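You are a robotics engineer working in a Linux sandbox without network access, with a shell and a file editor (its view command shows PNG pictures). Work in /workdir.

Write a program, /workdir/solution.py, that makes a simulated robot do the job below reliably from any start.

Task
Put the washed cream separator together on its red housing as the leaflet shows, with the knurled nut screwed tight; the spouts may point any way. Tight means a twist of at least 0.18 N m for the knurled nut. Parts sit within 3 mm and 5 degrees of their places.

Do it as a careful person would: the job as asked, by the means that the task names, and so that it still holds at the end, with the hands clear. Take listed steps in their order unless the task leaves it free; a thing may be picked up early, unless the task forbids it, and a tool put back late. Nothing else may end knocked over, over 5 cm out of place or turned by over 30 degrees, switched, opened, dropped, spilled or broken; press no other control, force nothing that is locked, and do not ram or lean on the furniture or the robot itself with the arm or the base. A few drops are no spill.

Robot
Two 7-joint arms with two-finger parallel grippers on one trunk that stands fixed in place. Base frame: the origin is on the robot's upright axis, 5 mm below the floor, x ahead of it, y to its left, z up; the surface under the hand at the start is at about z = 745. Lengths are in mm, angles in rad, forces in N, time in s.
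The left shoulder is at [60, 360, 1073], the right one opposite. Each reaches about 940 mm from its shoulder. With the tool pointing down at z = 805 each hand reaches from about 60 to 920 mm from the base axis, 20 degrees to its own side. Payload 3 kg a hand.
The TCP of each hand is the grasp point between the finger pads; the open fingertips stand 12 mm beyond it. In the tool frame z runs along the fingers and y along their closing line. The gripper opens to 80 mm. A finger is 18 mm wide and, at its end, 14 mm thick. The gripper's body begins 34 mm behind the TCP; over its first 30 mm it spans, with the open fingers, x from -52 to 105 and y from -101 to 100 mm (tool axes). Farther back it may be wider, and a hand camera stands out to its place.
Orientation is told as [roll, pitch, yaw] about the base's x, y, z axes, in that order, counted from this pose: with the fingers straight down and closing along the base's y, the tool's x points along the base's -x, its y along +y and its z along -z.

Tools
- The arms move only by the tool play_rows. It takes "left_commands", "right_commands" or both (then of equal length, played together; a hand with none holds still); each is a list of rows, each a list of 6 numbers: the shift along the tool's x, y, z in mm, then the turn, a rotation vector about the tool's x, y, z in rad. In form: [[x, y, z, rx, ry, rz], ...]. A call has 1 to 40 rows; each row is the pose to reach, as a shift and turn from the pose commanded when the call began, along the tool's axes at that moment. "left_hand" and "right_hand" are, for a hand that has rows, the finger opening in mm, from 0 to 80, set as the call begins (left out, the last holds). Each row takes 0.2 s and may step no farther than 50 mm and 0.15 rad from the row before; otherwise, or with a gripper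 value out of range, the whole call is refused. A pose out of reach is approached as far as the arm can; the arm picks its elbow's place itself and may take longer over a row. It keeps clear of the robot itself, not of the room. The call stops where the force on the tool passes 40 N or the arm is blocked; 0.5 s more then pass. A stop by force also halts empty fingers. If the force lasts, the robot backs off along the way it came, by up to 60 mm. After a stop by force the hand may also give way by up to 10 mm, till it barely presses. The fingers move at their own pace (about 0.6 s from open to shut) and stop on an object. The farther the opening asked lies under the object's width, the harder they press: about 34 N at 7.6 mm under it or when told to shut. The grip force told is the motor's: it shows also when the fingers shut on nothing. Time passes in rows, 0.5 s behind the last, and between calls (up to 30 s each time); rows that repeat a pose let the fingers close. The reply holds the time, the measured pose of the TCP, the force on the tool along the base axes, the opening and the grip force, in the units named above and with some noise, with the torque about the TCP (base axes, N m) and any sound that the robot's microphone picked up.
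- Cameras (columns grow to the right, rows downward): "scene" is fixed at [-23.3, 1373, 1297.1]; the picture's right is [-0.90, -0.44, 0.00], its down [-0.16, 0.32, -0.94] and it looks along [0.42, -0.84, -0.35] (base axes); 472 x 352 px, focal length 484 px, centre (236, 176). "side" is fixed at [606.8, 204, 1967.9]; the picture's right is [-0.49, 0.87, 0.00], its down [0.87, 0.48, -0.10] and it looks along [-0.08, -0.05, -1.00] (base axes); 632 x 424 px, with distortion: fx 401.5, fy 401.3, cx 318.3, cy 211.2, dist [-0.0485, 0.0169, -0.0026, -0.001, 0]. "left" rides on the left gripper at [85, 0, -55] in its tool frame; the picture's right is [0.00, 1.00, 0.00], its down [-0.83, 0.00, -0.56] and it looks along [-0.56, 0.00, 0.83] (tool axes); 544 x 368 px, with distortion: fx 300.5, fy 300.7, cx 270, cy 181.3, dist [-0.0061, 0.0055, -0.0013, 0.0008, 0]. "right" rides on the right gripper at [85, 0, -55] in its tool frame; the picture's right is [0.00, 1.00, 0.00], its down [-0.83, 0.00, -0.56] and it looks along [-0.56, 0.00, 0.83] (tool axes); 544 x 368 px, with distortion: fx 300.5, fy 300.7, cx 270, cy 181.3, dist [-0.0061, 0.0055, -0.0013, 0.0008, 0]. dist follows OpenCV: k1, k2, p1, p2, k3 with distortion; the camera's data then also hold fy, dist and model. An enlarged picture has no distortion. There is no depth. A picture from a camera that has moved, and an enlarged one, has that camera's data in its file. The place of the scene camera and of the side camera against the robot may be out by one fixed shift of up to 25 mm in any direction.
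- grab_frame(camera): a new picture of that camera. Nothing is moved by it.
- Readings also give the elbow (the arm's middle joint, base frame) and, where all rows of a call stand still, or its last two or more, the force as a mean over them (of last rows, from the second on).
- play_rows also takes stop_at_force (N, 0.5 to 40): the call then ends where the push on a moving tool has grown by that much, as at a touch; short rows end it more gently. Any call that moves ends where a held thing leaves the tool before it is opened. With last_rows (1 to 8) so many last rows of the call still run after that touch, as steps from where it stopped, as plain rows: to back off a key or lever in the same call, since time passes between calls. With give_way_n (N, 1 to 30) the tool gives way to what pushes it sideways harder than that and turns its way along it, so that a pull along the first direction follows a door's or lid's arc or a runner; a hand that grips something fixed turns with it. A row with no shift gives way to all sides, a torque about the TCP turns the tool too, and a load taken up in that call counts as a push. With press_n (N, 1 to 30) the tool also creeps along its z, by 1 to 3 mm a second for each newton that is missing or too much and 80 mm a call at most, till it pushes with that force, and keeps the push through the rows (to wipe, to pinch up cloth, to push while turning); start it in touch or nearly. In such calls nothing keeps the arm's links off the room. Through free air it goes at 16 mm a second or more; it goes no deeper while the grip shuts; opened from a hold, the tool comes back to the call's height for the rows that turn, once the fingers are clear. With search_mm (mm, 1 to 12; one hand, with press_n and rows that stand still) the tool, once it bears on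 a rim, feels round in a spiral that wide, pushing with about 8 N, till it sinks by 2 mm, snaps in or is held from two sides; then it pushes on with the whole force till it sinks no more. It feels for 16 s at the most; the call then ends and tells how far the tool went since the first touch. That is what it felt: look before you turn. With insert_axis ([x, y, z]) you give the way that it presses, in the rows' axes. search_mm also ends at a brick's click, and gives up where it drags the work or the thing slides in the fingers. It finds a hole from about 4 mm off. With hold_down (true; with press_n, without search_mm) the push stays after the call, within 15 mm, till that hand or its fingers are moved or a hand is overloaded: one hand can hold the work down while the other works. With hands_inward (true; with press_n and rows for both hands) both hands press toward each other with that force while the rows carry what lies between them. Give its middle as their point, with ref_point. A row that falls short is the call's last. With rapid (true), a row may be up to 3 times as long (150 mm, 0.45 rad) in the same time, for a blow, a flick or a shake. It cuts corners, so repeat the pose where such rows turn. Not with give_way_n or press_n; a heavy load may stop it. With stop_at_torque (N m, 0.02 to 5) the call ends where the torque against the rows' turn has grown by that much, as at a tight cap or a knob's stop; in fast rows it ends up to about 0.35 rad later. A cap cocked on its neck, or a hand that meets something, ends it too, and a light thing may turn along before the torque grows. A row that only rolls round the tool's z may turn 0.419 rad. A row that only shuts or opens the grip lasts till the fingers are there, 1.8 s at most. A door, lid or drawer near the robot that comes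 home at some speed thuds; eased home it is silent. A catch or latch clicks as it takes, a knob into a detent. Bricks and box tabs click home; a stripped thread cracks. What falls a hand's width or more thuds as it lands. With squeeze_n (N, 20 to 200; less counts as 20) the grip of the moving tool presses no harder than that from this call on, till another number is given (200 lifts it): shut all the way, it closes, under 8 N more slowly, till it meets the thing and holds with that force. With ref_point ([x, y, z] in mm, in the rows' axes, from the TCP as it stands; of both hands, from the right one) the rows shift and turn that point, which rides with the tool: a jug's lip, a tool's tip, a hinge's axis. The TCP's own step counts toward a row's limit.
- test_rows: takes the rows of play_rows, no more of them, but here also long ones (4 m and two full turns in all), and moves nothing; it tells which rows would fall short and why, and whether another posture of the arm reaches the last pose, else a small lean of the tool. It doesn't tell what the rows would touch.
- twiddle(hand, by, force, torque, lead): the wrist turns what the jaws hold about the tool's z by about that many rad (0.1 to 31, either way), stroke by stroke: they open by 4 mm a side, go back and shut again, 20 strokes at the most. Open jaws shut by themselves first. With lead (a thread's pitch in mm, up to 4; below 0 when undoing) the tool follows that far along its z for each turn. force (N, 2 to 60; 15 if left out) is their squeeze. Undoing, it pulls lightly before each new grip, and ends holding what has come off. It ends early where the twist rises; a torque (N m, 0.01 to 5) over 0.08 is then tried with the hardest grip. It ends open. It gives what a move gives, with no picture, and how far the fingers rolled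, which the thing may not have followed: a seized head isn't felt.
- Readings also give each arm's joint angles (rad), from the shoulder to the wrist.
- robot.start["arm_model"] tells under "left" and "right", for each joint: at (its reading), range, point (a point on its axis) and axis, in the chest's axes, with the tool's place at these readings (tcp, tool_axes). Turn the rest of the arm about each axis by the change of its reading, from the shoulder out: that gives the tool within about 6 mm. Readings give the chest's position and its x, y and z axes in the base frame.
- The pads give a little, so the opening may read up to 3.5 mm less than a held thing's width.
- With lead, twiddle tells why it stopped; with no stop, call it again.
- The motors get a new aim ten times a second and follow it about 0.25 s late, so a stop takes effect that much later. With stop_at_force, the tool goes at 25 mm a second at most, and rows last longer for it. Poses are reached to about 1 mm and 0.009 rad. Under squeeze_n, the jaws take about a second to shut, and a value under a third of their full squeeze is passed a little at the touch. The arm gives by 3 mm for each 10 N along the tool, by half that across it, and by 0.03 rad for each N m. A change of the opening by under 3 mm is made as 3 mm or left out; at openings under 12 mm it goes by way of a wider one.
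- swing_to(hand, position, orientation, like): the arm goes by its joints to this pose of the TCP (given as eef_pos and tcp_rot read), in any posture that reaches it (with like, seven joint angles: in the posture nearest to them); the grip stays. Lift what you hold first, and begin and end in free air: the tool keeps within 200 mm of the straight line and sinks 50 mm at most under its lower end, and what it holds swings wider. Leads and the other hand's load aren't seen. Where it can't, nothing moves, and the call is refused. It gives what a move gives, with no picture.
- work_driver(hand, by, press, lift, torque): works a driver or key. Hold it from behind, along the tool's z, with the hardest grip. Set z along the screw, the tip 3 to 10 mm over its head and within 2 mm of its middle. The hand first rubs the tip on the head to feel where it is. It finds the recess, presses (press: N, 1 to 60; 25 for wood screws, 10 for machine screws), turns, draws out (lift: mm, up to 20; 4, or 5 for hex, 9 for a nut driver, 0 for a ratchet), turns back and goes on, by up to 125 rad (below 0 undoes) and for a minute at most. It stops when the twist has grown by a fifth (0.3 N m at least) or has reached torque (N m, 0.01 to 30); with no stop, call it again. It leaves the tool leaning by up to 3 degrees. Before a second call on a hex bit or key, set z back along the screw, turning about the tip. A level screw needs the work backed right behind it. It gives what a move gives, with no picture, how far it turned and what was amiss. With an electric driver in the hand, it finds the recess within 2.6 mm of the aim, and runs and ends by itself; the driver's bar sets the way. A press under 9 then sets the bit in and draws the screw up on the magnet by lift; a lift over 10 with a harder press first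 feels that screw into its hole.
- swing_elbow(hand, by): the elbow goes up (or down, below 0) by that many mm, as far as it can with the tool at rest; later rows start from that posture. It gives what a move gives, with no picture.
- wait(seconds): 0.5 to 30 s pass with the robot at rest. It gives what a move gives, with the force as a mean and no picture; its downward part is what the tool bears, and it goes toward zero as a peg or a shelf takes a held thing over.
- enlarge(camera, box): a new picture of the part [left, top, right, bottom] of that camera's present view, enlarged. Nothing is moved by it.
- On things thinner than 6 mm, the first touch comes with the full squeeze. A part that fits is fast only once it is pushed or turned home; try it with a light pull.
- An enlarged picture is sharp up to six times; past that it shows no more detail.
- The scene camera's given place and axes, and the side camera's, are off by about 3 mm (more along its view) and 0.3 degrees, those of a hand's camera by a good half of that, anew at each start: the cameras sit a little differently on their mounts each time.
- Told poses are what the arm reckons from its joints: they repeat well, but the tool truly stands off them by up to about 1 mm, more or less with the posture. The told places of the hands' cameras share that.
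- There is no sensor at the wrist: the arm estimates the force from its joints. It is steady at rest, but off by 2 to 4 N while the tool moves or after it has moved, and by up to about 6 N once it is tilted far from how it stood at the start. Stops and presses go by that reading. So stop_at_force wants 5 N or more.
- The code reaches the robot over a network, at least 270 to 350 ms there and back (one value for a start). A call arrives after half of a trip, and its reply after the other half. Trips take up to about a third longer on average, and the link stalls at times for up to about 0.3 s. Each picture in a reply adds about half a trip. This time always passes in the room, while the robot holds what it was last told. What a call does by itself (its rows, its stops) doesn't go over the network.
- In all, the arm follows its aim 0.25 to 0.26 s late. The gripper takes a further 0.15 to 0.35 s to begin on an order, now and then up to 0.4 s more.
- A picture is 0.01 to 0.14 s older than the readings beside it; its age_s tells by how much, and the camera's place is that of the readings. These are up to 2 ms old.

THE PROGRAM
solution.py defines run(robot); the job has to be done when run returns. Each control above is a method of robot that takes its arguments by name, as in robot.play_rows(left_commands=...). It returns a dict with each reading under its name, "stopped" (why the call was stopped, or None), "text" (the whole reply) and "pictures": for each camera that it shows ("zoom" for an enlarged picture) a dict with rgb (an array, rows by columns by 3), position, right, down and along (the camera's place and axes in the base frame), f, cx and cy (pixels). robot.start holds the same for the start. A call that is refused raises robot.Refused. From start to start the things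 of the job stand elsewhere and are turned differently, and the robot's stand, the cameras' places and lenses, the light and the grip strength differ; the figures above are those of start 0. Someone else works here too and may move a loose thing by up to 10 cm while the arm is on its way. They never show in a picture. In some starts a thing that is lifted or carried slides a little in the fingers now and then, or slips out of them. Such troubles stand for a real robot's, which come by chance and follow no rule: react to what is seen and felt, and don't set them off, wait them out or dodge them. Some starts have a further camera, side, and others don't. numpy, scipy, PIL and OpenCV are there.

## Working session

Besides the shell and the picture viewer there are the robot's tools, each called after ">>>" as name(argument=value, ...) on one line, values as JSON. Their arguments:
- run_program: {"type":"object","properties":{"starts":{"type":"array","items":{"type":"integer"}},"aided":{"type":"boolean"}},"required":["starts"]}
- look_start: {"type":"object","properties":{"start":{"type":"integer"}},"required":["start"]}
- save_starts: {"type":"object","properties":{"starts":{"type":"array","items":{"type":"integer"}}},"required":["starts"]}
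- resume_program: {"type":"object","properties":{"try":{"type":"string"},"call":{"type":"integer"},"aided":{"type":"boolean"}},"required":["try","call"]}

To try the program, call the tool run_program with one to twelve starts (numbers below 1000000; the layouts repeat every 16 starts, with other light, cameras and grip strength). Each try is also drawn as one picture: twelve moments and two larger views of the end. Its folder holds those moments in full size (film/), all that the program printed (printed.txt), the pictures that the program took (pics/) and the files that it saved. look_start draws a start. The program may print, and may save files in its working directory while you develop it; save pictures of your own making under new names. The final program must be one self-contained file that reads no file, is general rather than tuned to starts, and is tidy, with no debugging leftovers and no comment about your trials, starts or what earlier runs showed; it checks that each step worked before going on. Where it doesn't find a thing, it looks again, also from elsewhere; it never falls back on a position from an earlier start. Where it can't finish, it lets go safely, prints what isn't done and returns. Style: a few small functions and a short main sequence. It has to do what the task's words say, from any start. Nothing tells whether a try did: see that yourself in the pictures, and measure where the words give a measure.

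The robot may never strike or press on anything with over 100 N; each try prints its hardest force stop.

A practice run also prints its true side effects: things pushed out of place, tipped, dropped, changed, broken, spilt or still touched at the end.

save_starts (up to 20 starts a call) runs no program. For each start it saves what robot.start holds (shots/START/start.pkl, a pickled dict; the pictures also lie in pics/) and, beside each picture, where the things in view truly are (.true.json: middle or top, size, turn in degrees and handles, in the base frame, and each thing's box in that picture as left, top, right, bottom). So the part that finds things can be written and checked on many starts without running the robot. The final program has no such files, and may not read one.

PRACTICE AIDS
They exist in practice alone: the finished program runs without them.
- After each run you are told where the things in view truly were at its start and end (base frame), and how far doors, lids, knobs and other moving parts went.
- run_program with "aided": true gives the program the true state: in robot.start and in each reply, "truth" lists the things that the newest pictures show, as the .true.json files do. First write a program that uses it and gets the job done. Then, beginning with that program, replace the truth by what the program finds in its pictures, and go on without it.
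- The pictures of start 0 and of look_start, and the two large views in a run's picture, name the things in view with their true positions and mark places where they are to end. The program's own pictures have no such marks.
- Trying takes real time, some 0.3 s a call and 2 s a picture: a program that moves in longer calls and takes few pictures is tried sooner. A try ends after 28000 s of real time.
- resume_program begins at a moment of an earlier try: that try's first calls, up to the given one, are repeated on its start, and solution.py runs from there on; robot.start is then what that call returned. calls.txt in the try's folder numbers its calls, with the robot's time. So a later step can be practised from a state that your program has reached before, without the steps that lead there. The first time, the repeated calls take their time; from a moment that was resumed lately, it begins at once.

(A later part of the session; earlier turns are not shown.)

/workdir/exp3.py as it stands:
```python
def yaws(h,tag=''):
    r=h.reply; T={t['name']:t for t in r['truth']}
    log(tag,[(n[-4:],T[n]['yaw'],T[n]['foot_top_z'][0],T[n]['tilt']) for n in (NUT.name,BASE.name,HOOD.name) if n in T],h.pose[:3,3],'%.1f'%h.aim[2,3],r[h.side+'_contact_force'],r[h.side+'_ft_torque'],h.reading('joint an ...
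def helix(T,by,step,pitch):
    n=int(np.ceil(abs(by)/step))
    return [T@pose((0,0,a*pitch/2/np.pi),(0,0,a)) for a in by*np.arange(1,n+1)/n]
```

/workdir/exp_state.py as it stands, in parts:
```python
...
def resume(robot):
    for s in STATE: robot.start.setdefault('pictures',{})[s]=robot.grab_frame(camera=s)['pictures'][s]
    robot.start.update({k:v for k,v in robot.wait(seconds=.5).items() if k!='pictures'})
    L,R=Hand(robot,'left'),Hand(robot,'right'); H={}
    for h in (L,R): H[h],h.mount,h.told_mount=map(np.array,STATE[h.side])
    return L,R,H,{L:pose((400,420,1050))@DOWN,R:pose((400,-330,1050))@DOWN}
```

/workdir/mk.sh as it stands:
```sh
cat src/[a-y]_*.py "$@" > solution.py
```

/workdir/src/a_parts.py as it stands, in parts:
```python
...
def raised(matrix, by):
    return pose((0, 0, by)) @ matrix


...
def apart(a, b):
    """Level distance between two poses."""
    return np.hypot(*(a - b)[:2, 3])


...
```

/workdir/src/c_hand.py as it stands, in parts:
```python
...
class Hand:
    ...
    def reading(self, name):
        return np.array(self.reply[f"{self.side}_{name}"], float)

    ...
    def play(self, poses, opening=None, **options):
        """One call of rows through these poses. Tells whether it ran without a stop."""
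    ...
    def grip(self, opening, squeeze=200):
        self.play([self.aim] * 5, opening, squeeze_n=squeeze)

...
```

```bash
cd /workdir && cat exp_common.py exp_state.py exp3.py exp4.py dev.py sv.py truth.py mont.py
```

```text
import pickle
np.set_printoptions(precision=2,suppress=True,linewidth=200)
LOG=open('log.txt','w')
def log(*a): print(*a,file=LOG,flush=True)
NV=[0]
def keep(view,name,bodies):
    NV[0]+=1
    pickle.dump(dict(pic=dict(rgb=view.rgb,f=view.f,cx=view.middle[0],cy=view.middle[1]),camera=view.camera,tool=view.tool,opening=view.opening,bodies=[(p.name,a) for p,a in bodies]),open(f'v{NV[0]:03d}_{name}.pkl','wb'))
def show(T): return f'{T[:3,3]} ax {np.degrees(T[:2,2])}'
def see(h,part,at,spread,name,others=(),margin=10,**k):
    v=h.look_at((part,at),margin=margin); T,q=fit(v,part,at,spread,others,**k); keep(v,name,[(part,T)])
    log(NV[0],name,part.name,show(T),'d',(T-at)[:3,3],'q %.2f'%q,'t',h.reply['time_s']); return T,v
def state(h,tag): log('  ',tag,h.pose[:3,3],'F',h.reading('contact_force'),'M',h.reading('ft_torque'),'op',h.opening,h.reading('finger_force'),h.reply['stopped'],'t',h.reply['time_s'],[(k,v) for k,v in h.reply.items() if not k.startswith(('left','right','chest','text','time','stopped','truth','pict'))])
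def tru(h,name): log('   truth',[(t['centre'],t['tilt'],t['foot_top_z'],t['size'],t['yaw']) for t in h.robot.wait(seconds=.5)['truth'] if t['name']==name])
def tool_at(at,yaw,r,z,c,lean=0,slant=0):
    return pose(at[:3,3],(0,0,yaw))@pose((0,r,z),(-np.sign(r)*slant,0,0))@pose(turn=(0,-lean,0))@DOWN@pose((0,0,-c))
def over(T,z): T=T.copy(); T[2,3]=max(z,T[2,3]); return T
def xpick(h,part,xy,z0,yaw,r,z,c,op,lean=0,slant=0,squeeze=200,close=0,up=45,Z=1000):
    at=pose((*xy,z0)); g=lambda:tool_at(at,yaw,r,z,c,lean,slant)
    h.move(over(h.aim,Z),over(g(),Z),raised(g(),up),opening=op)
    at,v=see(h,part,at,(4,4,2,0,0,0),'table')
    h.settle(raised(g(),part.height-z+12-c+3)); h.move(g(),step=5,stop_at_force=8); state(h,'down')
    if not h.reply['stopped']: h.settle(g())
    log('   err',(h.pose-g())[:3,3]); G=inv(h.pose)@at
    h.grip(close,squeeze); state(h,'grip'); h.move(raised(h.aim,30),step=15); state(h,'lift')
    T,v=see(h,part,h.pose@G,(2,2,2,.08,.08,0),'held',pivot=inv(G)[:3,3]); tru(h,part.name)
    return inv(v.tool)@T
def xplace(h,part,G,seat,hover,stop,op,Z=1000,below=(),release=True):
    yaw=lambda:pose(turn=(0,0,turn_of(h.pose@G)[2]))
    g=lambda up:raised(seat,up)@yaw()@inv(G)
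    h.move(over(h.aim,Z),over(g(hover),Z),g(hover),step=35)
    T,v=see(h,part,h.pose@G,(2,2,2,.08,.08,0),'hover',pivot=inv(G)[:3,3]); G=inv(v.tool)@T
    h.settle(g(hover)); state(h,'hover')
    h.move(raised(h.aim,stop-hover),step=5,stop_at_force=8); state(h,'down'); log('   part at',(h.pose@G-seat)[:3,3]); tru(h,part.name)
    if not release: return G
    h.grip(op); h.move(raised(h.aim,max(50,hover)),step=20)
    T,v=see(h,part,seat,(2,2,4,.05,.05,0),'placed',below); tru(h,part.name)
    return T
STATE={'right': [[[1.0, 0.0, 0.0, 551.3304187253358], [0.0, 1.0, 0.0, 190.2543898850438], [0.0, 0.0, 1.0, 744.4136104051495], [0.0, 0.0, 0.0, 1.0]], [[0.00040733443760529865, -0.826470416532775, -0.5629800037965801, 84.5411351895018], [0.9999998999234636, 0.00023248834341763557, 0.00038223321852661716, -0.3171309837526337], [-0.00018501815886839984, -0.5629801031522444, 0.8264704285229867, -53.99466774382108], [0.0, 0.0, 0.0, 1.0]], [[0.0004073344376052983, -0.8264704165327749, -0.5629800037965801, 85.00022999979001], [0.9999998999234635, 0.0002324883434176358, 0.000382233218526617, -0.02999971333343865], [-0.00018501815886839973, -0.5629801031522444, 0.8264704285229867, -55.59999999999991], [0.0, 0.0, 0.0, 1.0]]], 'left': [[[1.0, 0.0, 0.0, 551.9960415564839], [0.0, 1.0, 0.0, 189.11029165754897], [0.0, 0.0, 1.0, 744.3349074538193], [0.0, 0.0, 0.0, 1.0]], [[3.2105966744069385e-05, -0.8267518620527033, -0.5625667583154857, 85.45581958045801], [0.9999997338690548, -0.00038348648047522546, 0.0006206447765418946, -1.991578331560902], [-0.0007288559708580332, -0.5625666285254635, 0.826751629716245, -53.494851776486485], [0.0, 0.0, 0.0, 1.0]], [[3.210596674406944e-05, -0.8267518620527036, -0.5625667583154857, 84.50045774992014], [0.9999997338690549, -0.00038348648047522536, 0.0006206447765418948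, 0.4154997640833358], [-0.0007288559708580332, -0.5625666285254634, 0.8267516297162449, -54.799999999999955], [0.0, 0.0, 0.0, 1.0]]]}
def resume(robot):
    for s in STATE: robot.start.setdefault('pictures',{})[s]=robot.grab_frame(camera=s)['pictures'][s]
    robot.start.update({k:v for k,v in robot.wait(seconds=.5).items() if k!='pictures'})
    L,R=Hand(robot,'left'),Hand(robot,'right'); H={}
    for h in (L,R): H[h],h.mount,h.told_mount=map(np.array,STATE[h.side])
    return L,R,H,{L:pose((400,420,1050))@DOWN,R:pose((400,-330,1050))@DOWN}
def yaws(h,tag=''):
    r=h.reply; T={t['name']:t for t in r['truth']}
    log(tag,[(n[-4:],T[n]['yaw'],T[n]['foot_top_z'][0],T[n]['tilt']) for n in (NUT.name,BASE.name,HOOD.name) if n in T],h.pose[:3,3],'%.1f'%h.aim[2,3],r[h.side+'_contact_force'],r[h.side+'_ft_torque'],h.reading('joint angles')[6],h.opening,r['time_s'],r['stopped'])
def helix(T,by,step,pitch):
    n=int(np.ceil(abs(by)/step))
    return [T@pose((0,0,a*pitch/2/np.pi),(0,0,a)) for a in by*np.arange(1,n+1)/n]
def run(robot):
    L,R,H,park=resume(robot)
    q7=lambda:R.reading('joint angles')[6]
    R.is_at=lambda g:True
    for i in range(13):
        ok=R.play([R.aim]*2+[raised(R.aim,-2.5)]+helix(raised(R.aim,-2.5),1.75-q7(),.41,1.5),0); yaws(R,'turn')
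        if not ok or apart(R.pose,H[R])>4: return
        up=raised(R.aim,max(2.5,R.pose[2,3]-R.aim[2,3]))
        ok=R.play([up]*3+helix(up,-3.35-q7(),.41,0),42); yaws(R,'back')
        if not ok or apart(R.pose,H[R])>4: return
        T,v=see(R,NUT,pose(R.pose[:3,3]-(0,0,14)),(2,2,2,.03,.03,0),'nut'); log('   above housing',(T-H[R])[:3,3])
        e=T[:3,3]+(0,0,14.5)-v.tool[:3,3]
        if abs(e).max()>.6: R.play([pose(e)@R.aim])
        if (T-H[R])[2,3]<165.4: break
import glob,pickle,time,json,sys
exec(''.join(open(f).read() for f in sorted(glob.glob('/workdir/src/[a-y]_*.py'))))
from mont import mont
np.set_printoptions(precision=2,suppress=True,linewidth=200)
_a=np.array([-85,0,125])/np.hypot(85,125); MR=np.column_stack([[0,1,0],np.cross(_a,[0,1,0]),_a])
TOLD={'left':[84.5,.5,-54.9],'right':[85.1,-.1,-55.65]}
def mkview(p,side,opening,err=np.eye(4)):
    cam=pose(p['position'],Rotation.from_matrix(np.column_stack([p['right'],p['down'],p['along']])).as_rotvec())
    mount=pose(TOLD[side],Rotation.from_matrix(MR).as_rotvec()); tool=cam@inv(mount)
    return View(p,tool@err@mount,tool,opening)
def draw(view,ptsets,gamma=.7):
    im=np.ascontiguousarray((255*(view.rgb[:,:,::-1]/255)**gamma).astype(np.uint8))
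    for pts,col in zip(ptsets,[(0,0,255),(0,255,0),(255,0,255),(255,255,0)]*20):
        for u in view.project(pts): cv2.circle(im,tuple(int(v) for v in np.round(u*8)),8,col,-1,cv2.LINE_AA,3)
    return im
from dev import *
BY={p.name:p for p in globals().copy().values() if isinstance(p,Part)}
def lv(f):
    d=pickle.load(open(f,'rb')); return View(d['pic'],d['camera'],d['tool'],d['opening']),[(BY[n],a) for n,a in d['bodies']]
if __name__=='__main__':
    run=sys.argv[1]; fs=[f for pat in sys.argv[2:] for f in sorted(glob.glob(f'runs/{run}/v*{pat}*.pkl'))]
    ims=[]
    for f in fs:
        v,b=lv(f); ims.append(draw(v,[apply(a,rim_points(v,p,a,count=36)[0]) for p,a in b]))
    big=len(fs)<=6
    mont(ims,'pics/m1.png',3 if big else 4,names=[f.split('/',1)[-1] for f in fs],w=544 if big else 400,h=368 if big else 272)
import json,glob,pickle,os
def things(s):
    out={}
    for f in sorted(glob.glob(f'shots/{s}/pics/*.true.json')):
        for t in json.load(open(f))['things']:
            out[(t['name'],tuple(t['centre']))]=t
    return list(out.values())
if __name__=='__main__':
  for s in range(16):
    d=pickle.load(open(f'shots/{s}/start.pkl','rb'))
    print('==',s,d['left_eef_pos'],d['right_eef_pos'],d['left_tcp_rot'],d['right_tcp_rot'],{c:(p['rgb'].shape[:2],p['f']) for c,p in d['pictures'].items()})
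    print('; '.join(f"{t['name']} {[int(v) for v in t['centre'][:2]]} {[int(v) for v in t['size']]} y{int(t['yaw'])}"+(f" TILT{t['tilt']}" if t['tilt'] else '') for t in sorted(things(s),key=lambda t:t['name'])), things(s)[0]['foot_top_z'])
import sys,pickle,cv2,numpy as np
def load(f):
    if f.endswith('.pkl'): return np.ascontiguousarray(pickle.load(open(f,'rb'))['rgb'][:,:,::-1])
    return cv2.imread(f)
def mont(fs,out,cols=3,flip=True,w=544,h=368,names=None):
    rows=(len(fs)+cols-1)//cols
    can=np.zeros((rows*h,cols*w,3),np.uint8)
    for i,f in enumerate(fs):
        im=load(f) if isinstance(f,str) else f
        if flip: im=im[::-1,::-1]
        s=min(w/im.shape[1],h/im.shape[0])
        im=cv2.resize(im,(int(im.shape[1]*s),int(im.shape[0]*s)),interpolation=cv2.INTER_AREA if s<1 else cv2.INTER_CUBIC)
        t=names[i] if names else (f.split('/')[-1] if isinstance(f,str) else '')
        cv2.putText(im,t,(3,14),0,.5,(0,255,255),1)
        can[i//cols*h:i//cols*h+im.shape[0],i%cols*w:i%cols*w+im.shape[1]]=im
    cv2.imwrite(out,can)
if __name__=='__main__':
    mont(sys.argv[3:],sys.argv[1],int(sys.argv[2]))
```

```bash
cd /workdir && tail -8 runs/011_start0/calls.txt && tail -22 runs/011_start0/log.txt | cut -c1-260; ls runs/011_start0 | head -50; cat exp1.py exp2.py
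```

```text
282 530.8 s play_rows
283 534.7 s play_rows
284 535.1 s enlarge
285 536.6 s play_rows
286 540.9 s play_rows
287 545.0 s play_rows
288 545.4 s enlarge
289 546.8 s play_rows
8 nut knurled nut [550.44 188.69 911.16] ax [0.27 0.33] d [ 0.24 -0.71 -1.84] q 0.98 t 495.6
   above housing [ -0.89  -1.57 166.75]
turn [(' nut', 134.0, 910.0, 0), ('base', -141.0, 838.0, 0), ('hood', 53.0, 848.0, 0)] [551.  189.7 923.5] 922.4 [1.4, 0.0, 2.6] [0.27, -0.04, 0.11] 1.468 31.1 501.8 None
back [(' nut', 134.0, 910.0, 0), ('base', -141.0, 838.0, 0), ('hood', 53.0, 848.0, 0)] [550.5 187.7 923.7] 924.9 [-0.1, -1.4, 0.6] [0.29, 0.06, 0.11] -3.067 42.2 505.7 None
9 nut knurled nut [550.58 189.13 909.92] ax [0.1  0.04] d [0.08 1.43 0.22] q 0.97 t 505.7
   above housing [ -0.75  -1.12 165.51]
turn [(' nut', -135.0, 910.0, 0), ('base', -48.0, 838.0, 0), ('hood', 145.0, 848.0, 0)] [551.3 190.  923.9] 922.0 [0.3, 2.4, 5.1] [0.34, -0.1, 0.0] 1.473 31.1 511.8 None
back [(' nut', -136.0, 910.0, 0), ('base', -49.0, 838.0, 0), ('hood', 145.0, 848.0, 0)] [550.6 189.3 923.9] 924.5 [-0.5, -0.7, -0.6] [-0.02, 0.22, 0.09] -3.079 42.2 515.7 None
10 nut knurled nut [550.35 189.53 910.08] ax [ 0.25 -0.05] d [-0.25  0.23  0.18] q 0.99 t 515.7
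   above housing [ -0.98  -0.72 165.67]
turn [(' nut', -46.0, 910.0, 0), ('base', 42.0, 838.0, 0), ('hood', -125.0, 848.0, 0)] [551.8 190.  923. ] 920.8 [0.7, -0.1, 5.3] [0.02, 0.01, 0.32] 1.491 31.1 520.7 None
back [(' nut', -46.0, 910.0, 0), ('base', 42.0, 838.0, 0), ('hood', -125.0, 848.0, 0)] [550.6 189.4 922.3] 923.3 [-1.2, 0.0, 0.0] [-0.03, -0.02, 0.18] -3.094 42.2 524.6 None
11 nut knurled nut [550.6  189.71 910.11] ax [-0.06 -0.09] d [-0.    0.31  1.81] q 0.99 t 524.6
   above housing [ -0.73  -0.54 165.7 ]
turn [(' nut', 44.0, 910.0, 0), ('base', 133.0, 838.0, 0), ('hood', -34.0, 848.0, 0)] [551.2 190.2 923.5] 921.6 [0.5, -0.4, 5.5] [0.14, -0.13, 0.24] 1.482 31.1 530.8 None
back [(' nut', 44.0, 910.0, 0), ('base', 133.0, 838.0, 0), ('hood', -34.0, 848.0, 0)] [550.  189.9 923.5] 924.1 [-0.1, -1.2, 0.1] [0.05, 0.08, 0.17] -3.086 42.2 534.7 None
12 nut knurled nut [550.55 189.38 910.06] ax [0.17 0.04] d [ 0.55 -0.52  0.56] q 0.99 t 534.7
   above housing [ -0.78  -0.88 165.65]
turn [(' nut', 134.0, 910.0, 0), ('base', -137.0, 838.0, 0), ('hood', 56.0, 848.0, 0)] [551.3 190.  923.4] 921.5 [3.0, -1.3, 4.8] [-0.19, 0.1, 0.23] 1.484 31.1 540.9 None
back [(' nut', 134.0, 910.0, 0), ('base', -137.0, 838.0, 0), ('hood', 57.0, 848.0, 0)] [550.4 189.1 923.1] 924.0 [0.7, -0.8, 0.1] [0.11, 0.15, 0.21] -3.079 42.2 545.0 None
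13 nut knurled nut [550.65 189.81 910.13] ax [ 0.02 -0.12] d [0.25 0.71 1.03] q 0.98 t 545.0
   above housing [ -0.68  -0.45 165.72]
calls.txt
film
film.png
log.txt
pics
printed.txt
solution.py
v001_nut.pkl
v002_nut.pkl
v003_nut.pkl
v004_nut.pkl
v005_nut.pkl
v006_nut.pkl
v007_nut.pkl
v008_nut.pkl
v009_nut.pkl
v010_nut.pkl
v011_nut.pkl
v012_nut.pkl
v013_nut.pkl
def run(robot):
    L,R=Hand(robot,'left'),Hand(robot,'right')
    park={L:pose((400,420,1050))@DOWN,R:pose((400,-330,1050))@DOWN}
    for h in (L,R): h.move(park[h]); h.calibrate(); log((h.mount-h.told_mount)[:3,3])
    H={}
    for h in (R,L):
        h.move(pose((540,189,1000))@DOWN,pose((540,189,940))@DOWN)
        H[h],v=see(h,HOUSING,pose((552,189,745)),(3,3,3,0,0,0),'housing')
        if h is R: h.move(raised(h.aim,60),park[R])
    pickle.dump({h.side:(H[h],h.mount,h.told_mount) for h in H},open('state.pkl','wb'))
    G=xpick(L,BASE,(355,213),745,0,0,55,3,45)
    xplace(L,BASE,G,raised(H[L],93),28,-3,45)
    G=xpick(L,RING,(713,275),757,0,31.4,2.4,8,20)
    xplace(L,RING,G,raised(H[L],101),90,34,14,below=[(BASE,raised(H[L],93))])
    L.move(park[L])
    for i,xy in enumerate([(417,93),(365,-117),(359,-216),(545,-368)]):
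        G=xpick(R,DISC,xy,745,0,0,17.5,10.5,50)
        xplace(R,DISC,G,raised(H[R],102+4*i),85-4*i,max(20-4*i,-3),45,below=[(BASE,raised(H[R],93))])
    G=xpick(R,NECKED,(374,-8),745,0,0,26,5,50)
    xplace(R,NECKED,G,raised(H[R],118),68,-5,45,below=[(BASE,raised(H[R],93))])
    R.move(park[R])
    G=xpick(L,HOOD,(348,665),745,0,0,54,6,60)
    xplace(L,HOOD,G,raised(H[L],105),82,-4,55,Z=1020,below=[(BASE,raised(H[L],93)),(HOUSING,H[L])])
    L.move(park[L])
def run(robot):
    L,R,H,park=resume(robot)
    G=xpick(R,NUT,(544,51),745,1.57,0,8,6,50)
    R.move(over(R.aim,1000),pose((500,100,1000))@DOWN)
    seat=raised(H[R],165)
    G=xplace(R,NUT,G,seat,24,0,45,release=False)
    see(R,NUT,R.pose@G,(2,2,2,.05,.05,0),'on')
    for i in range(3):
        R.reply=robot.twiddle(hand='right',by=12,force=20,torque=.3,lead=2); R.aim=R.pose; state(R,'tw'); tru(R,NUT.name); tru(R,BASE.name)
        see(R,NUT,R.pose@G,(2,2,3,.05,.05,0),'tw')
    R.grip(50); R.move(raised(R.aim,60))
    G=xpick(R,SKIM,(644,0),745,-1.2,-56.5,32,7,12)
    xplace(R,SKIM,G,raised(H[R],108),75,-5,10,Z=1000)
    G=xpick(R,CREAM,(543,-183),745,0,-56.5,37,4,16)
    xplace(R,CREAM,G,raised(H[R],138),45,-5,10,Z=1020)
    R.move(over(R.aim,1050),park[R])
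    G=xpick(L,CHAMBER,(441,362),745,0.6,56.5,35,4,16,Z=1020)
    xplace(L,CHAMBER,G,raised(H[L],176),25,-5,10,Z=1020)
    G=xpick(L,FLOAT,(455,516),745,0,0,24,7,30,Z=1020)
    xplace(L,FLOAT,G,raised(H[L],186),45,-5,25,Z=1020)
    G=xpick(L,TANK,(715,556),745,-.5,-106,98,3,30,slant=.235,up=70,Z=1020)
    L.move(raised(L.aim,100)); tru(L,TANK.name); state(L,'tank')
    R.move(pose((500,200,1020),(0,0,1.1))@pose(turn=(0,-.7,0))@DOWN); keep(R.look(L.pose[:3,3]+[[50,50,50],[-50,-50,-50]]),'side',[])
```

View /workdir/start0/pics/000_side.png

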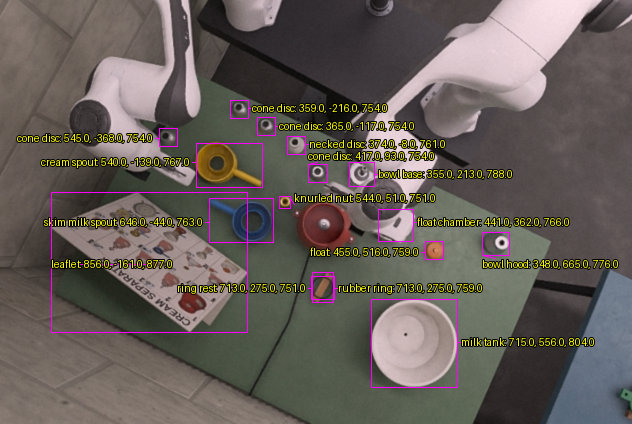

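View /workdir/start0/pics/000_scene.png

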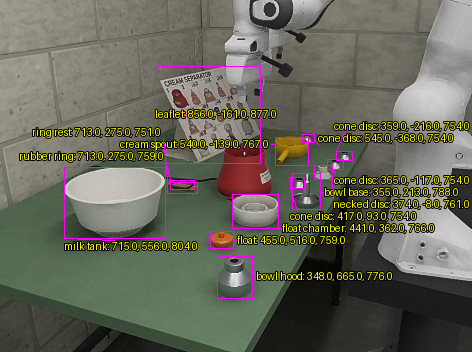

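```bash
cd /workdir && ls pics runs/002_start0 runs/002_start0/pics runs/003_start0/pics | head -120
```

```text
pics:
all_scene.png
all_side.png
leaflet.png
m1.png
m2.png

runs/002_start0:
calls.txt
film
film.png
pics
printed.txt
solution.py

runs/002_start0/pics:
000_left.json
000_left.png
000_right.json
000_right.png
000_scene.json
000_scene.png
000_side.json
000_side.png
002_right.json
002_right.png
003_zoom.json
003_zoom.png
004_zoom.json
004_zoom.png
005_zoom.json
005_zoom.png
006_zoom.json
006_zoom.png
007_zoom.json
007_zoom.png
008_zoom.json
008_zoom.png
010_zoom.json
010_zoom.png
011_zoom.json
011_zoom.png
012_zoom.json
012_zoom.png
013_zoom.json
013_zoom.png
014_zoom.json
014_zoom.png

runs/003_start0/pics:
000_left.json
000_left.png
000_right.json
000_right.png
000_scene.json
000_scene.png
000_side.json
000_side.png
003_zoom.json
003_zoom.png
006_zoom.json
006_zoom.png
008_zoom.json
008_zoom.png
010_zoom.json
010_zoom.png
013_zoom.json
013_zoom.png
016_zoom.json
016_zoom.png
018_zoom.json
018_zoom.png
021_zoom.json
021_zoom.png
023_zoom.json
023_zoom.png
026_zoom.json
026_zoom.png
028_zoom.json
028_zoom.png
030_zoom.json
030_zoom.png
033_zoom.json
033_zoom.png
036_zoom.json
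036_zoom.png
039_zoom.json
039_zoom.png
042_zoom.json
042_zoom.png
044_zoom.json
044_zoom.png
047_zoom.json
047_zoom.png
050_zoom.json
050_zoom.png
052_zoom.json
052_zoom.png
055_zoom.json
055_zoom.png
057_zoom.json
057_zoom.png
060_zoom.json
060_zoom.png
062_zoom.json
062_zoom.png
066_zoom.json
066_zoom.png
069_zoom.json
069_zoom.png
071_zoom.json
071_zoom.png
073_zoom.json
073_zoom.png
076_zoom.json
076_zoom.png
078_zoom.json
078_zoom.png
080_zoom.json
080_zoom.png
```

View /workdir/pics/leaflet.png

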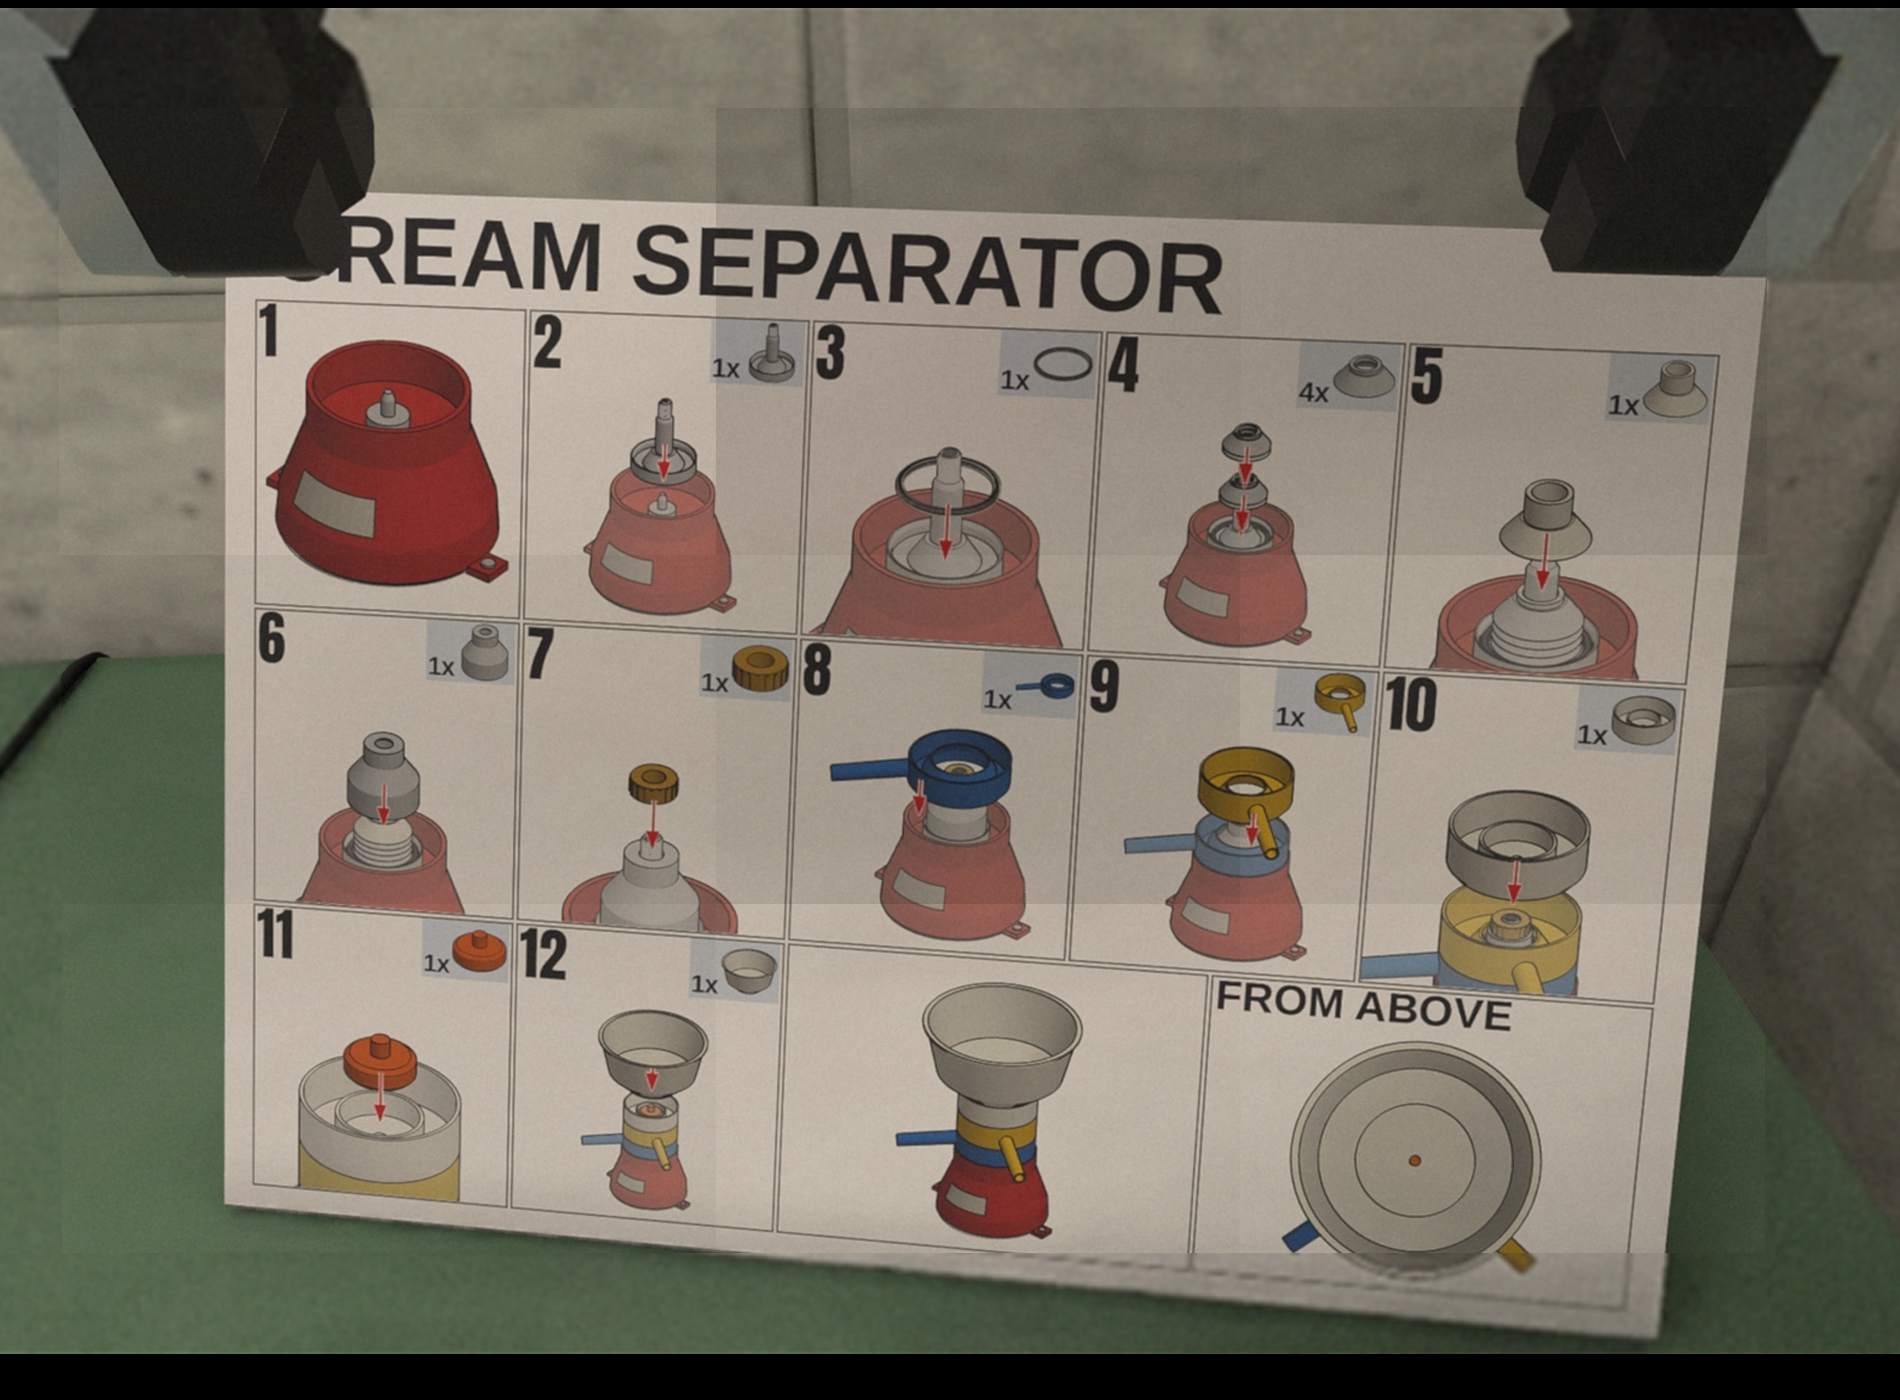

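```bash
cd /workdir && cat runs/011_start0/printed.txt | tail -30; cat runs/008_start0/log.txt | cut -c1-330 | head -50; ls runs/011_start0/film
```

```text
1 table knurled nut [543.65  52.54 744.18] ax [0. 0.] d [-0.35  1.54 -0.82] q 0.98 t 384.4
   down [545.6  51.5 757.8] F [ 0.8 -1.6  0.5] M [-0.04  0.24  0.35] op 49.6 0.0 None t 392.7 []
   err [-0.15  0.66 -0.38]
   grip [543.5  53.1 757.8] F [-0.6 -1.2  0.1] M [0.03 0.09 0.26] op 32.0 34.3 None t 400.1 []
   lift [542.9  52.  788.2] F [-0.4 -0.6  0.4] M [0.   0.12 0.14] op 32.0 34.3 None t 401.6 []
2 held knurled nut [543.09  52.8  773.92] ax [ 0.15 -0.68] d [ 0.04  1.46 -0.66] q 0.99 t 401.6
   truth [([543.0, 51.0, 781.0], 0, [775.0, 787.0], [33.0, 33.0, 12.0], -90.0)]
3 hover knurled nut [552.47 189.37 932.54] ax [-0.11  0.1 ] d [-0.32  0.2  -0.34] q 0.99 t 410.9
   hover [551.3 191.  947.3] F [ 1.3 -2.   0. ] M [0.04 0.22 0.22] op 32.0 34.0 None t 416.5 []
   down [551.8 190.8 935.4] F [ 1.4 -0.5  1. ] M [-0.09  0.12  0.2 ] op 32.0 34.0 stopped in row 5 (right hand): the force on the tool changed by as much as was asked; the commanded pose now lies on the row's line, as far along as the tool got t 418.4 []
   part at [ 1.07  0.5  11.88]
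   truth [([551.0, 190.0, 928.0], 0, [922.0, 935.0], [33.0, 33.0, 12.0], 179.0)]
4 on knurled nut [552.69 190.74 921.32] ax [-0.56  0.25] d [ 0.29 -0.02  0.02] q 0.99 t 418.4
   tw [551.3 189.9 933.7] F [ 0.6 -1.3  0.3] M [0.1  0.13 0.33] op 49.1 0.0 None t 472.3 [('fingers rolled', 12.008), ('strokes', 5)]
   truth [([552.0, 190.0, 927.0], 0, [921.0, 933.0], [33.0, 33.0, 12.0], -149.0)]
   truth [([552.0, 190.0, 881.0], 0, [838.0, 924.0], [76.0, 76.0, 86.0], 154.0)]
5 tw knurled nut [552.28 190.54 920.64] ax [ 0.27 -0.24] d [0.61 0.29 1.05] q 0.99 t 472.3
   tw [552.5 190.7 932.2] F [ 0.8 -1.4 -0.6] M [ 0.17 -0.07  0.3 ] op 49.1 0.1 None t 529.6 [('fingers rolled', 12.008), ('strokes', 6)]
   truth [([552.0, 190.0, 926.0], 0, [920.0, 932.0], [33.0, 33.0, 12.0], -115.0)]
   truth [([552.0, 190.0, 881.0], 0, [838.0, 924.0], [76.0, 76.0, 86.0], 96.0)]
6 tw knurled nut [552.02 191.94 918.87] ax [-0.21 -0.54] d [-0.45  0.62  0.77] q 0.99 t 529.6
   tw [551.4 190.6 931. ] F [-0.5 -1.   1.6] M [-0.02 -0.09  0.17] op 49.1 0.1 None t 587.9 [('fingers rolled', 12.008), ('strokes', 6)]
   truth [([551.0, 190.0, 925.0], 0, [919.0, 931.0], [33.0, 33.0, 12.0], -82.0)]
   truth [([551.0, 190.0, 881.0], 0, [838.0, 924.0], [76.0, 76.0, 86.0], -32.0)]
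7 tw knurled nut [551.   191.11 918.01] ax [ 0.17 -0.19] d [ 0.13 -0.15  1.1 ] q 0.99 t 587.9
8 table skim milk spout [642.55   0.48 744.48] ax [0. 0.] d [-1.45  0.48 -0.52] q 1.00 t 602.4
   down [590.9 -18.4 787.2] F [-0.3 -0.7  0.8] M [-0.11 -0.28  0.28] op 12.1 0.1 stopped in row 4 (right hand): the force on the tool changed by as much as was asked; the commanded pose now lies on the row's line, as far along as the tool got t 609.5 []
   err [1.01 1.59 3.72]
   grip [590.3 -18.8 787.2] F [ 0.4 -1.6  0.4] M [ 0.04 -0.16  0.2 ] op 3.4 34.1 None t 611.8 []
   lift [590.4 -19.2 817.3] F [-0.3 -0.6  0.1] M [-0.07 -0.01  0.15] op 3.4 34.4 None t 613.6 []
9 held skim milk spout [642.65   1.6  774.32] ax [-0.02 -0.18] d [ 0.65  1.94 -0.2 ] q 0.93 t 613.6
   truth [([646.0, -43.0, 793.0], 0, [775.0, 812.0], [204.0, 116.0, 37.0], -86.0)]
10 hover skim milk spout [550.51 190.79 927.13] ax [ 0.37 -1.16] d [-0.18  0.52 -0.59] q 0.88 t 619.9
   hover [499.7 169.6 970.8] F [0.  0.1 0.1] M [-0.16 -0.1   0.16] op 3.2 34.6 None t 626.0 []
   down [499.1 170.8 895.8] F [-0.2  0.3  1.7] M [-0.28  0.03  0.22] op 3.2 34.3 stopped in row 17 (right hand): the force on the tool changed by as much as was asked; the commanded pose now lies on the row's line, as far along as the tool got t 630.5 []
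   part at [0.22 1.14 0.28]
   truth [([554.0, 146.0, 872.0], 0, [853.0, 890.0], [204.0, 116.0, 37.0], -87.0)]
11 placed skim milk spout [550.96 190.93 852.44] ax [-0.09 -0.15] d [-0.37  0.68  0.03] q 0.81 t 636.1
   truth [([553.0, 146.0, 871.0], 0, [853.0, 890.0], [204.0, 116.0, 37.0], -87.0)]
12 table cream spout [ 542.12 -182.33  744.58] ax [0. 0.] d [-0.88  0.67 -0.42] q 0.99 t 642.9
   down [ 540.5 -240.   786.6] F [ 0.  -0.6 -0.1] M [ 0.01 -0.04  0.42] op 16.3 0.0 None t 651.1 []
   err [-0.62 -0.27  0.42]
   grip [ 541.5 -239.1  786. ] F [-0.5 -1.2 -0.1] M [ 0.16 -0.03  0.23] op 3.4 33.8 None t 658.5 []
   lift [ 541.8 -238.5  815.3] F [ 0.7  0.2 -0.5] M [-0.13  0.06  0.04] op 3.4 34.2 None t 660.0 []
13 held cream spout [ 541.99 -182.67  773.4 ] ax [0.04 0.24] d [-0.28 -0.9  -0.43] q 1.00 t 660.0
   truth [([539.0, -139.0, 796.0], 0, [773.0, 819.0], [204.0, 116.0, 45.0], 94.0)]
14 hover cream spout [550.9  189.36 926.43] ax [0.23 0.36] d [-0.04  0.18 -0.44] q 0.98 t 667.4
   hover [551.3 134.6 969.3] F [-0.8 -1.3 -0.6] M [-0.16 -0.09  0.35] op 3.4 34.0 None t 673.1 []
   down [551.4 134.4 923.9] F [ 1.1 -0.7  4.8] M [-0.02 -0.33  0.28] op 3.4 33.7 None t 676.5 []
   part at [ 0.41  0.29 -0.05]
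00_418s.png
01_418s.png
02_441s.png
03_441s.png
04_468s.png
05_468s.png
06_496s.png
07_496s.png
08_525s.png
09_525s.png
10_547s.png
11_547s.png
```

```bash
cd /workdir && cat > exp5.py <<'EOF'
def run(robot):
    L,R,H,park=resume(robot)
    q7=lambda:R.reading('joint angles')[6]
    R.is_at=lambda g:True
    top=R.aim
    for depth in (4,8,11,13):
        R.grip(0); yaws(R,'grip')
        ok=R.play([raised(R.aim,-depth*s) for s in (.25,.5,.75,1,1,1)]); yaws(R,'press %d'%depth)
        if not ok: return
        for k in range(4):
            rows=helix(R.aim,.25,.07,0)
            ok=R.play(rows); yaws(R,' turn')
            if not ok or apart(R.pose,H[R])>4: return
        for k in range(2): R.play([R.aim]*4); yaws(R,' still')
        R.play([raised(R.aim,depth*s) for s in (.5,1,1,1)]); yaws(R,'unpress')
        R.grip(42); yaws(R,'open')
EOF
sh mk.sh exp_common.py exp_state.py exp3.py exp5.py
```

```text
(no output)
```

>>> resume_program(try="011_start0", call=289, aided=true)

```text
start 0: the program ran to its end; ended at 627 s after 43 calls; force stops 0; side effects: none; picture: runs/012_start0/film.png
truly, at the start (base frame, mm): bowl base middle [355.0, 213.0, 788.0], turned -92.0 degrees; rubber ring middle [713.0, 275.0, 759.0], turned -90.0 degrees; cone disc middle [417.0, 93.0, 754.0], turned 5.0 degrees; cone disc middle [545.0, -368.0, 754.0], turned 120.0 degrees; cone disc middle [365.0, -117.0, 754.0], turned -76.0 degrees; cone disc middle [359.0, -216.0, 754.0], turned -20.0 degrees; necked disc middle [374.0, -8.0, 761.0], turned 154.0 degrees; bowl hood middle [348.0, 665.0, 776.0], turned 97.0 degrees; skim milk spout middle [646.0, -44.0, 763.0], turned -87.0 degrees; cream spout middle [540.0, -139.0, 767.0], turned 94.0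 degrees; float chamber middle [441.0, 362.0, 766.0], turned -64.0 degrees; float middle [455.0, 516.0, 759.0], turned 28.0 degrees; milk tank middle [715.0, 556.0, 804.0], turned 108.0 degrees; knurled nut middle [544.0, 51.0, 751.0], turned -90.0 degrees; leaflet middle [856.0, -161.0, 877.0], turned -96.0 degrees; ring rest middle [713.0, 275.0, 751.0], turned 0.0 degrees
truly, at the end (base frame, mm): bowl base middle [552.0, 189.0, 881.0], turned 4.0 degrees; rubber ring middle [552.0, 189.0, 846.0], turned -3.0 degrees; cone disc middle [609.0, -385.0, 754.0], turned 119.0 degrees; bowl hood middle [552.0, 189.0, 879.0], turned -163.0 degrees; skim milk spout middle [646.0, -44.0, 763.0], turned -87.0 degrees; cream spout middle [540.0, -139.0, 767.0], turned 94.0 degrees; float chamber middle [441.0, 362.0, 766.0], turned -64.0 degrees; float middle [455.0, 516.0, 759.0], turned 28.0 degrees; milk tank middle [715.0, 556.0, 804.0], turned 108.0 degrees; knurled nut middle [552.0, 189.0, 916.0], turned -87.0 degrees; ring rest middle [712.0, 281.0, 751.0], turned 0.0 degrees
```

```bash
cd /workdir; cut -c1-230 runs/012_start0/log.txt
```

```text
grip [(' nut', 135.0, 910.0, 0), ('base', -137.0, 838.0, 0), ('hood', 57.0, 848.0, 0)] [550.7 189.6 924.3] 924.3 [2.4, 0.0, 0.0] [0.03, 0.28, 0.15] -3.077 31.6 551.7 None
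press 4 [(' nut', 135.0, 910.0, 0), ('base', -137.0, 838.0, 0), ('hood', 57.0, 848.0, 0)] [550.8 189.5 924.3] 920.3 [1.5, -1.4, 5.6] [0.0, 0.32, 0.12] -3.077 31.6 553.8 None
 turn [(' nut', 126.0, 910.0, 0), ('base', -145.0, 838.0, 0), ('hood', 48.0, 848.0, 0)] [551.3 189.5 923.8] 920.3 [0.4, -0.2, 5.8] [-0.09, 0.12, 0.2] -2.84 31.1 555.6 None
 turn [(' nut', 112.0, 910.0, 0), ('base', -159.0, 838.0, 0), ('hood', 34.0, 848.0, 0)] [551.1 189.7 923.8] 920.3 [-0.5, -1.1, 6.0] [0.03, -0.21, 0.1] -2.606 31.1 557.4 None
 turn [(' nut', 97.0, 910.0, 0), ('base', -174.0, 838.0, 0), ('hood', 20.0, 848.0, 0)] [550.9 189.8 923.7] 920.3 [1.5, -0.2, 5.3] [0.16, 0.15, 0.33] -2.361 31.1 559.2 None
 turn [(' nut', 83.0, 910.0, 0), ('base', 172.0, 838.0, 0), ('hood', 5.0, 848.0, 0)] [550.8 189.5 923.7] 920.3 [0.6, 0.1, 6.8] [-0.19, -0.06, -0.05] -2.124 31.1 560.9 None
 still [(' nut', 83.0, 910.0, 0), ('base', 172.0, 838.0, 0), ('hood', 5.0, 848.0, 0)] [550.7 189.4 923.8] 920.3 [0.6, 0.1, 5.6] [-0.15, -0.07, -0.07] -2.124 31.1 562.5 None
 still [(' nut', 83.0, 910.0, 0), ('base', 172.0, 838.0, 0), ('hood', 5.0, 848.0, 0)] [550.7 189.4 923.8] 920.3 [0.6, 0.1, 5.6] [-0.14, -0.06, -0.07] -2.124 31.1 564.3 None
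unpress [(' nut', 83.0, 911.0, 0), ('base', 172.0, 838.0, 0), ('hood', 5.0, 848.0, 0)] [550.4 189.3 924.2] 924.3 [0.1, -0.1, -1.1] [-0.07, 0.08, 0.01] -2.126 31.1 566.8 None
open [(' nut', 83.0, 910.0, 0), ('base', 172.0, 838.0, 0), ('hood', 5.0, 848.0, 0)] [550.4 189.3 925.5] 924.3 [1.1, -1.4, 1.0] [0.04, 0.23, -0.07] -2.126 42.2 569.8 None
grip [(' nut', 83.0, 910.0, 0), ('base', 172.0, 838.0, 0), ('hood', 5.0, 848.0, 0)] [550.6 189.7 924.1] 924.3 [-0.1, -1.5, 1.2] [0.0, 0.12, -0.03] -2.124 31.1 572.1 None
press 8 [(' nut', 83.0, 910.0, 0), ('base', 172.0, 838.0, 0), ('hood', 5.0, 848.0, 0)] [550.6 189.8 924.1] 916.3 [-2.5, -5.0, 13.5] [-0.09, 0.17, -0.04] -2.124 31.1 574.2 None
 turn [(' nut', 70.0, 910.0, 0), ('base', 159.0, 838.0, 0), ('hood', -8.0, 848.0, 0)] [551.2 190.3 923.9] 916.3 [-0.9, -0.1, 11.0] [0.06, -0.04, 0.37] -1.89 31.1 575.9 None
 turn [(' nut', 56.0, 910.0, 0), ('base', 145.0, 838.0, 0), ('hood', -22.0, 848.0, 0)] [551.1 190.2 923.6] 916.3 [-1.7, -2.8, 13.0] [0.33, 0.0, 0.23] -1.649 31.1 577.7 None
 turn [(' nut', 42.0, 910.0, 0), ('base', 131.0, 838.0, 0), ('hood', -35.0, 848.0, 0)] [551.3 190.3 923.4] 916.3 [0.9, 1.3, 13.0] [0.06, 0.13, 0.36] -1.417 30.9 579.5 None
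 turn [(' nut', 28.0, 910.0, 0), ('base', 117.0, 838.0, 0), ('hood', -49.0, 848.0, 0)] [551.3 190.9 923.2] 916.3 [0.2, -0.8, 11.8] [0.16, -0.13, 0.27] -1.183 31.1 581.2 None
 still [(' nut', 28.0, 910.0, 0), ('base', 117.0, 838.0, 0), ('hood', -49.0, 848.0, 0)] [551.3 190.9 923.2] 916.3 [0.1, -0.7, 12.0] [0.15, -0.12, 0.25] -1.183 30.9 582.9 None
 still [(' nut', 28.0, 910.0, 0), ('base', 117.0, 838.0, 0), ('hood', -49.0, 848.0, 0)] [551.3 190.9 923.2] 916.3 [0.2, -0.6, 12.0] [0.15, -0.12, 0.23] -1.183 30.9 584.6 None
unpress [(' nut', 28.0, 910.0, 0), ('base', 117.0, 838.0, 0), ('hood', -49.0, 848.0, 0)] [551.1 190.1 923.3] 924.3 [1.6, 0.9, 0.8] [0.32, -0.18, 0.25] -1.183 30.9 586.3 None
open [(' nut', 27.0, 910.0, 0), ('base', 117.0, 838.0, 0), ('hood', -50.0, 848.0, 0)] [550.9 189.4 924.8] 924.3 [-0.6, -2.0, 0.6] [0.16, -0.16, 0.22] -1.176 42.0 588.6 None
grip [(' nut', 27.0, 910.0, 0), ('base', 117.0, 838.0, 0), ('hood', -50.0, 848.0, 0)] [550.9 189.4 924.9] 924.3 [0.0, -1.7, 0.2] [0.15, -0.09, 0.23] -1.176 31.1 590.9 None
press 11 [(' nut', 27.0, 910.0, 0), ('base', 117.0, 838.0, 0), ('hood', -50.0, 848.0, 0)] [551.4 190.  924.4] 913.3 [-2.2, -5.9, 18.0] [0.13, -0.1, 0.22] -1.175 30.9 593.0 None
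 turn [(' nut', 14.0, 910.0, 0), ('base', 104.0, 838.0, 0), ('hood', -63.0, 848.0, 0)] [551.3 190.8 923.7] 913.3 [0.4, 0.1, 15.8] [-0.02, 0.02, 0.26] -0.942 31.1 594.7 None
 turn [(' nut', -1.0, 910.0, 0), ('base', 90.0, 838.0, 0), ('hood', -77.0, 848.0, 0)] [551.4 191.1 923.3] 913.3 [-1.2, -2.1, 17.4] [0.11, -0.13, 0.2] -0.7 31.1 596.5 None
 turn [(' nut', -15.0, 910.0, 0), ('base', 76.0, 838.0, 0), ('hood', -91.0, 848.0, 0)] [551.5 190.5 923.1] 913.3 [-0.3, -0.2, 15.5] [-0.02, 0.2, 0.23] -0.468 31.1 598.2 None
 turn [(' nut', -29.0, 910.0, 0), ('base', 62.0, 838.0, 0), ('hood', -105.0, 848.0, 0)] [552.  190.5 923. ] 913.3 [0.2, 1.2, 13.8] [-0.22, -0.04, 0.14] -0.234 31.1 599.9 None
 still [(' nut', -29.0, 910.0, 0), ('base', 62.0, 838.0, 0), ('hood', -105.0, 848.0, 0)] [552.  190.5 923. ] 913.3 [0.0, 1.2, 13.5] [-0.21, -0.02, 0.13] -0.232 31.1 601.6 None
 still [(' nut', -29.0, 910.0, 0), ('base', 62.0, 838.0, 0), ('hood', -105.0, 848.0, 0)] [552.  190.5 923. ] 913.3 [-0.1, 1.3, 13.5] [-0.22, -0.04, 0.11] -0.232 31.1 603.3 None
unpress [(' nut', -29.0, 910.0, 0), ('base', 62.0, 838.0, 0), ('hood', -106.0, 848.0, 0)] [551.7 189.4 923. ] 924.3 [2.6, 1.3, -1.3] [0.05, 0.1, 0.06] -0.236 31.1 605.0 None
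open [(' nut', -29.0, 910.0, 0), ('base', 62.0, 838.0, 0), ('hood', -106.0, 848.0, 0)] [550.6 189.1 925. ] 924.3 [0.4, -0.1, 0.7] [-0.15, 0.16, 0.02] -0.236 42.2 607.1 None
grip [(' nut', -29.0, 910.0, 0), ('base', 61.0, 838.0, 0), ('hood', -106.0, 848.0, 0)] [550.7 189.1 925.1] 924.3 [-0.7, -1.0, 1.5] [0.0, -0.04, 0.08] -0.236 31.1 609.4 None
press 13 [(' nut', -30.0, 910.0, 1), ('base', 61.0, 838.0, 1), ('hood', -106.0, 848.0, 1)] [551.3 189.8 923.5] 911.3 [-0.8, -3.8, 19.1] [-0.16, 0.0, 0.27] -0.232 31.1 611.5 None
 turn [(' nut', -44.0, 910.0, 0), ('base', 47.0, 838.0, 0), ('hood', -120.0, 848.0, 0)] [551.5 190.5 923.1] 911.3 [-3.1, -4.1, 18.2] [-0.21, 0.01, 0.3] -0.003 31.1 613.1 None
 turn [(' nut', -58.0, 910.0, 0), ('base', 33.0, 838.0, 0), ('hood', -134.0, 848.0, 0)] [551.5 190.4 922.9] 911.3 [-2.7, -3.0, 18.2] [-0.32, 0.0, 0.26] 0.229 31.1 614.9 None
 turn [(' nut', -72.0, 910.0, 0), ('base', 19.0, 838.0, 0), ('hood', -148.0, 848.0, 0)] [551.4 190.5 922.9] 911.3 [-2.1, -3.1, 16.9] [-0.14, -0.04, 0.38] 0.459 31.1 616.6 None
 turn [(' nut', -87.0, 910.0, 0), ('base', 5.0, 838.0, 0), ('hood', -163.0, 848.0, 0)] [551.5 190.6 922.8] 911.3 [-1.2, -2.1, 17.3] [-0.05, 0.04, 0.2] 0.709 31.1 618.3 None
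 still [(' nut', -87.0, 910.0, 0), ('base', 5.0, 838.0, 0), ('hood', -163.0, 848.0, 0)] [551.5 190.6 922.8] 911.3 [-1.5, -2.3, 17.5] [-0.05, 0.04, 0.19] 0.709 31.1 620.0 None
 still [(' nut', -87.0, 910.0, 0), ('base', 5.0, 838.0, 0), ('hood', -163.0, 848.0, 0)] [551.5 190.6 922.8] 911.3 [-1.6, -2.3, 17.6] [-0.04, 0.05, 0.17] 0.71 31.1 621.7 None
unpress [(' nut', -87.0, 913.0, 0), ('base', 4.0, 840.0, 0), ('hood', -163.0, 850.0, 0)] [550.5 189.4 924.9] 924.3 [1.6, 1.1, -0.5] [0.1, -0.1, 0.11] 0.709 31.1 624.1 None
open [(' nut', -87.0, 910.0, 0), ('base', 4.0, 838.0, 0), ('hood', -163.0, 848.0, 0)] [550.6 189.4 924.8] 924.3 [-0.1, -1.1, 0.8] [0.07, -0.01, 0.23] 0.705 42.2 627.2 None
```

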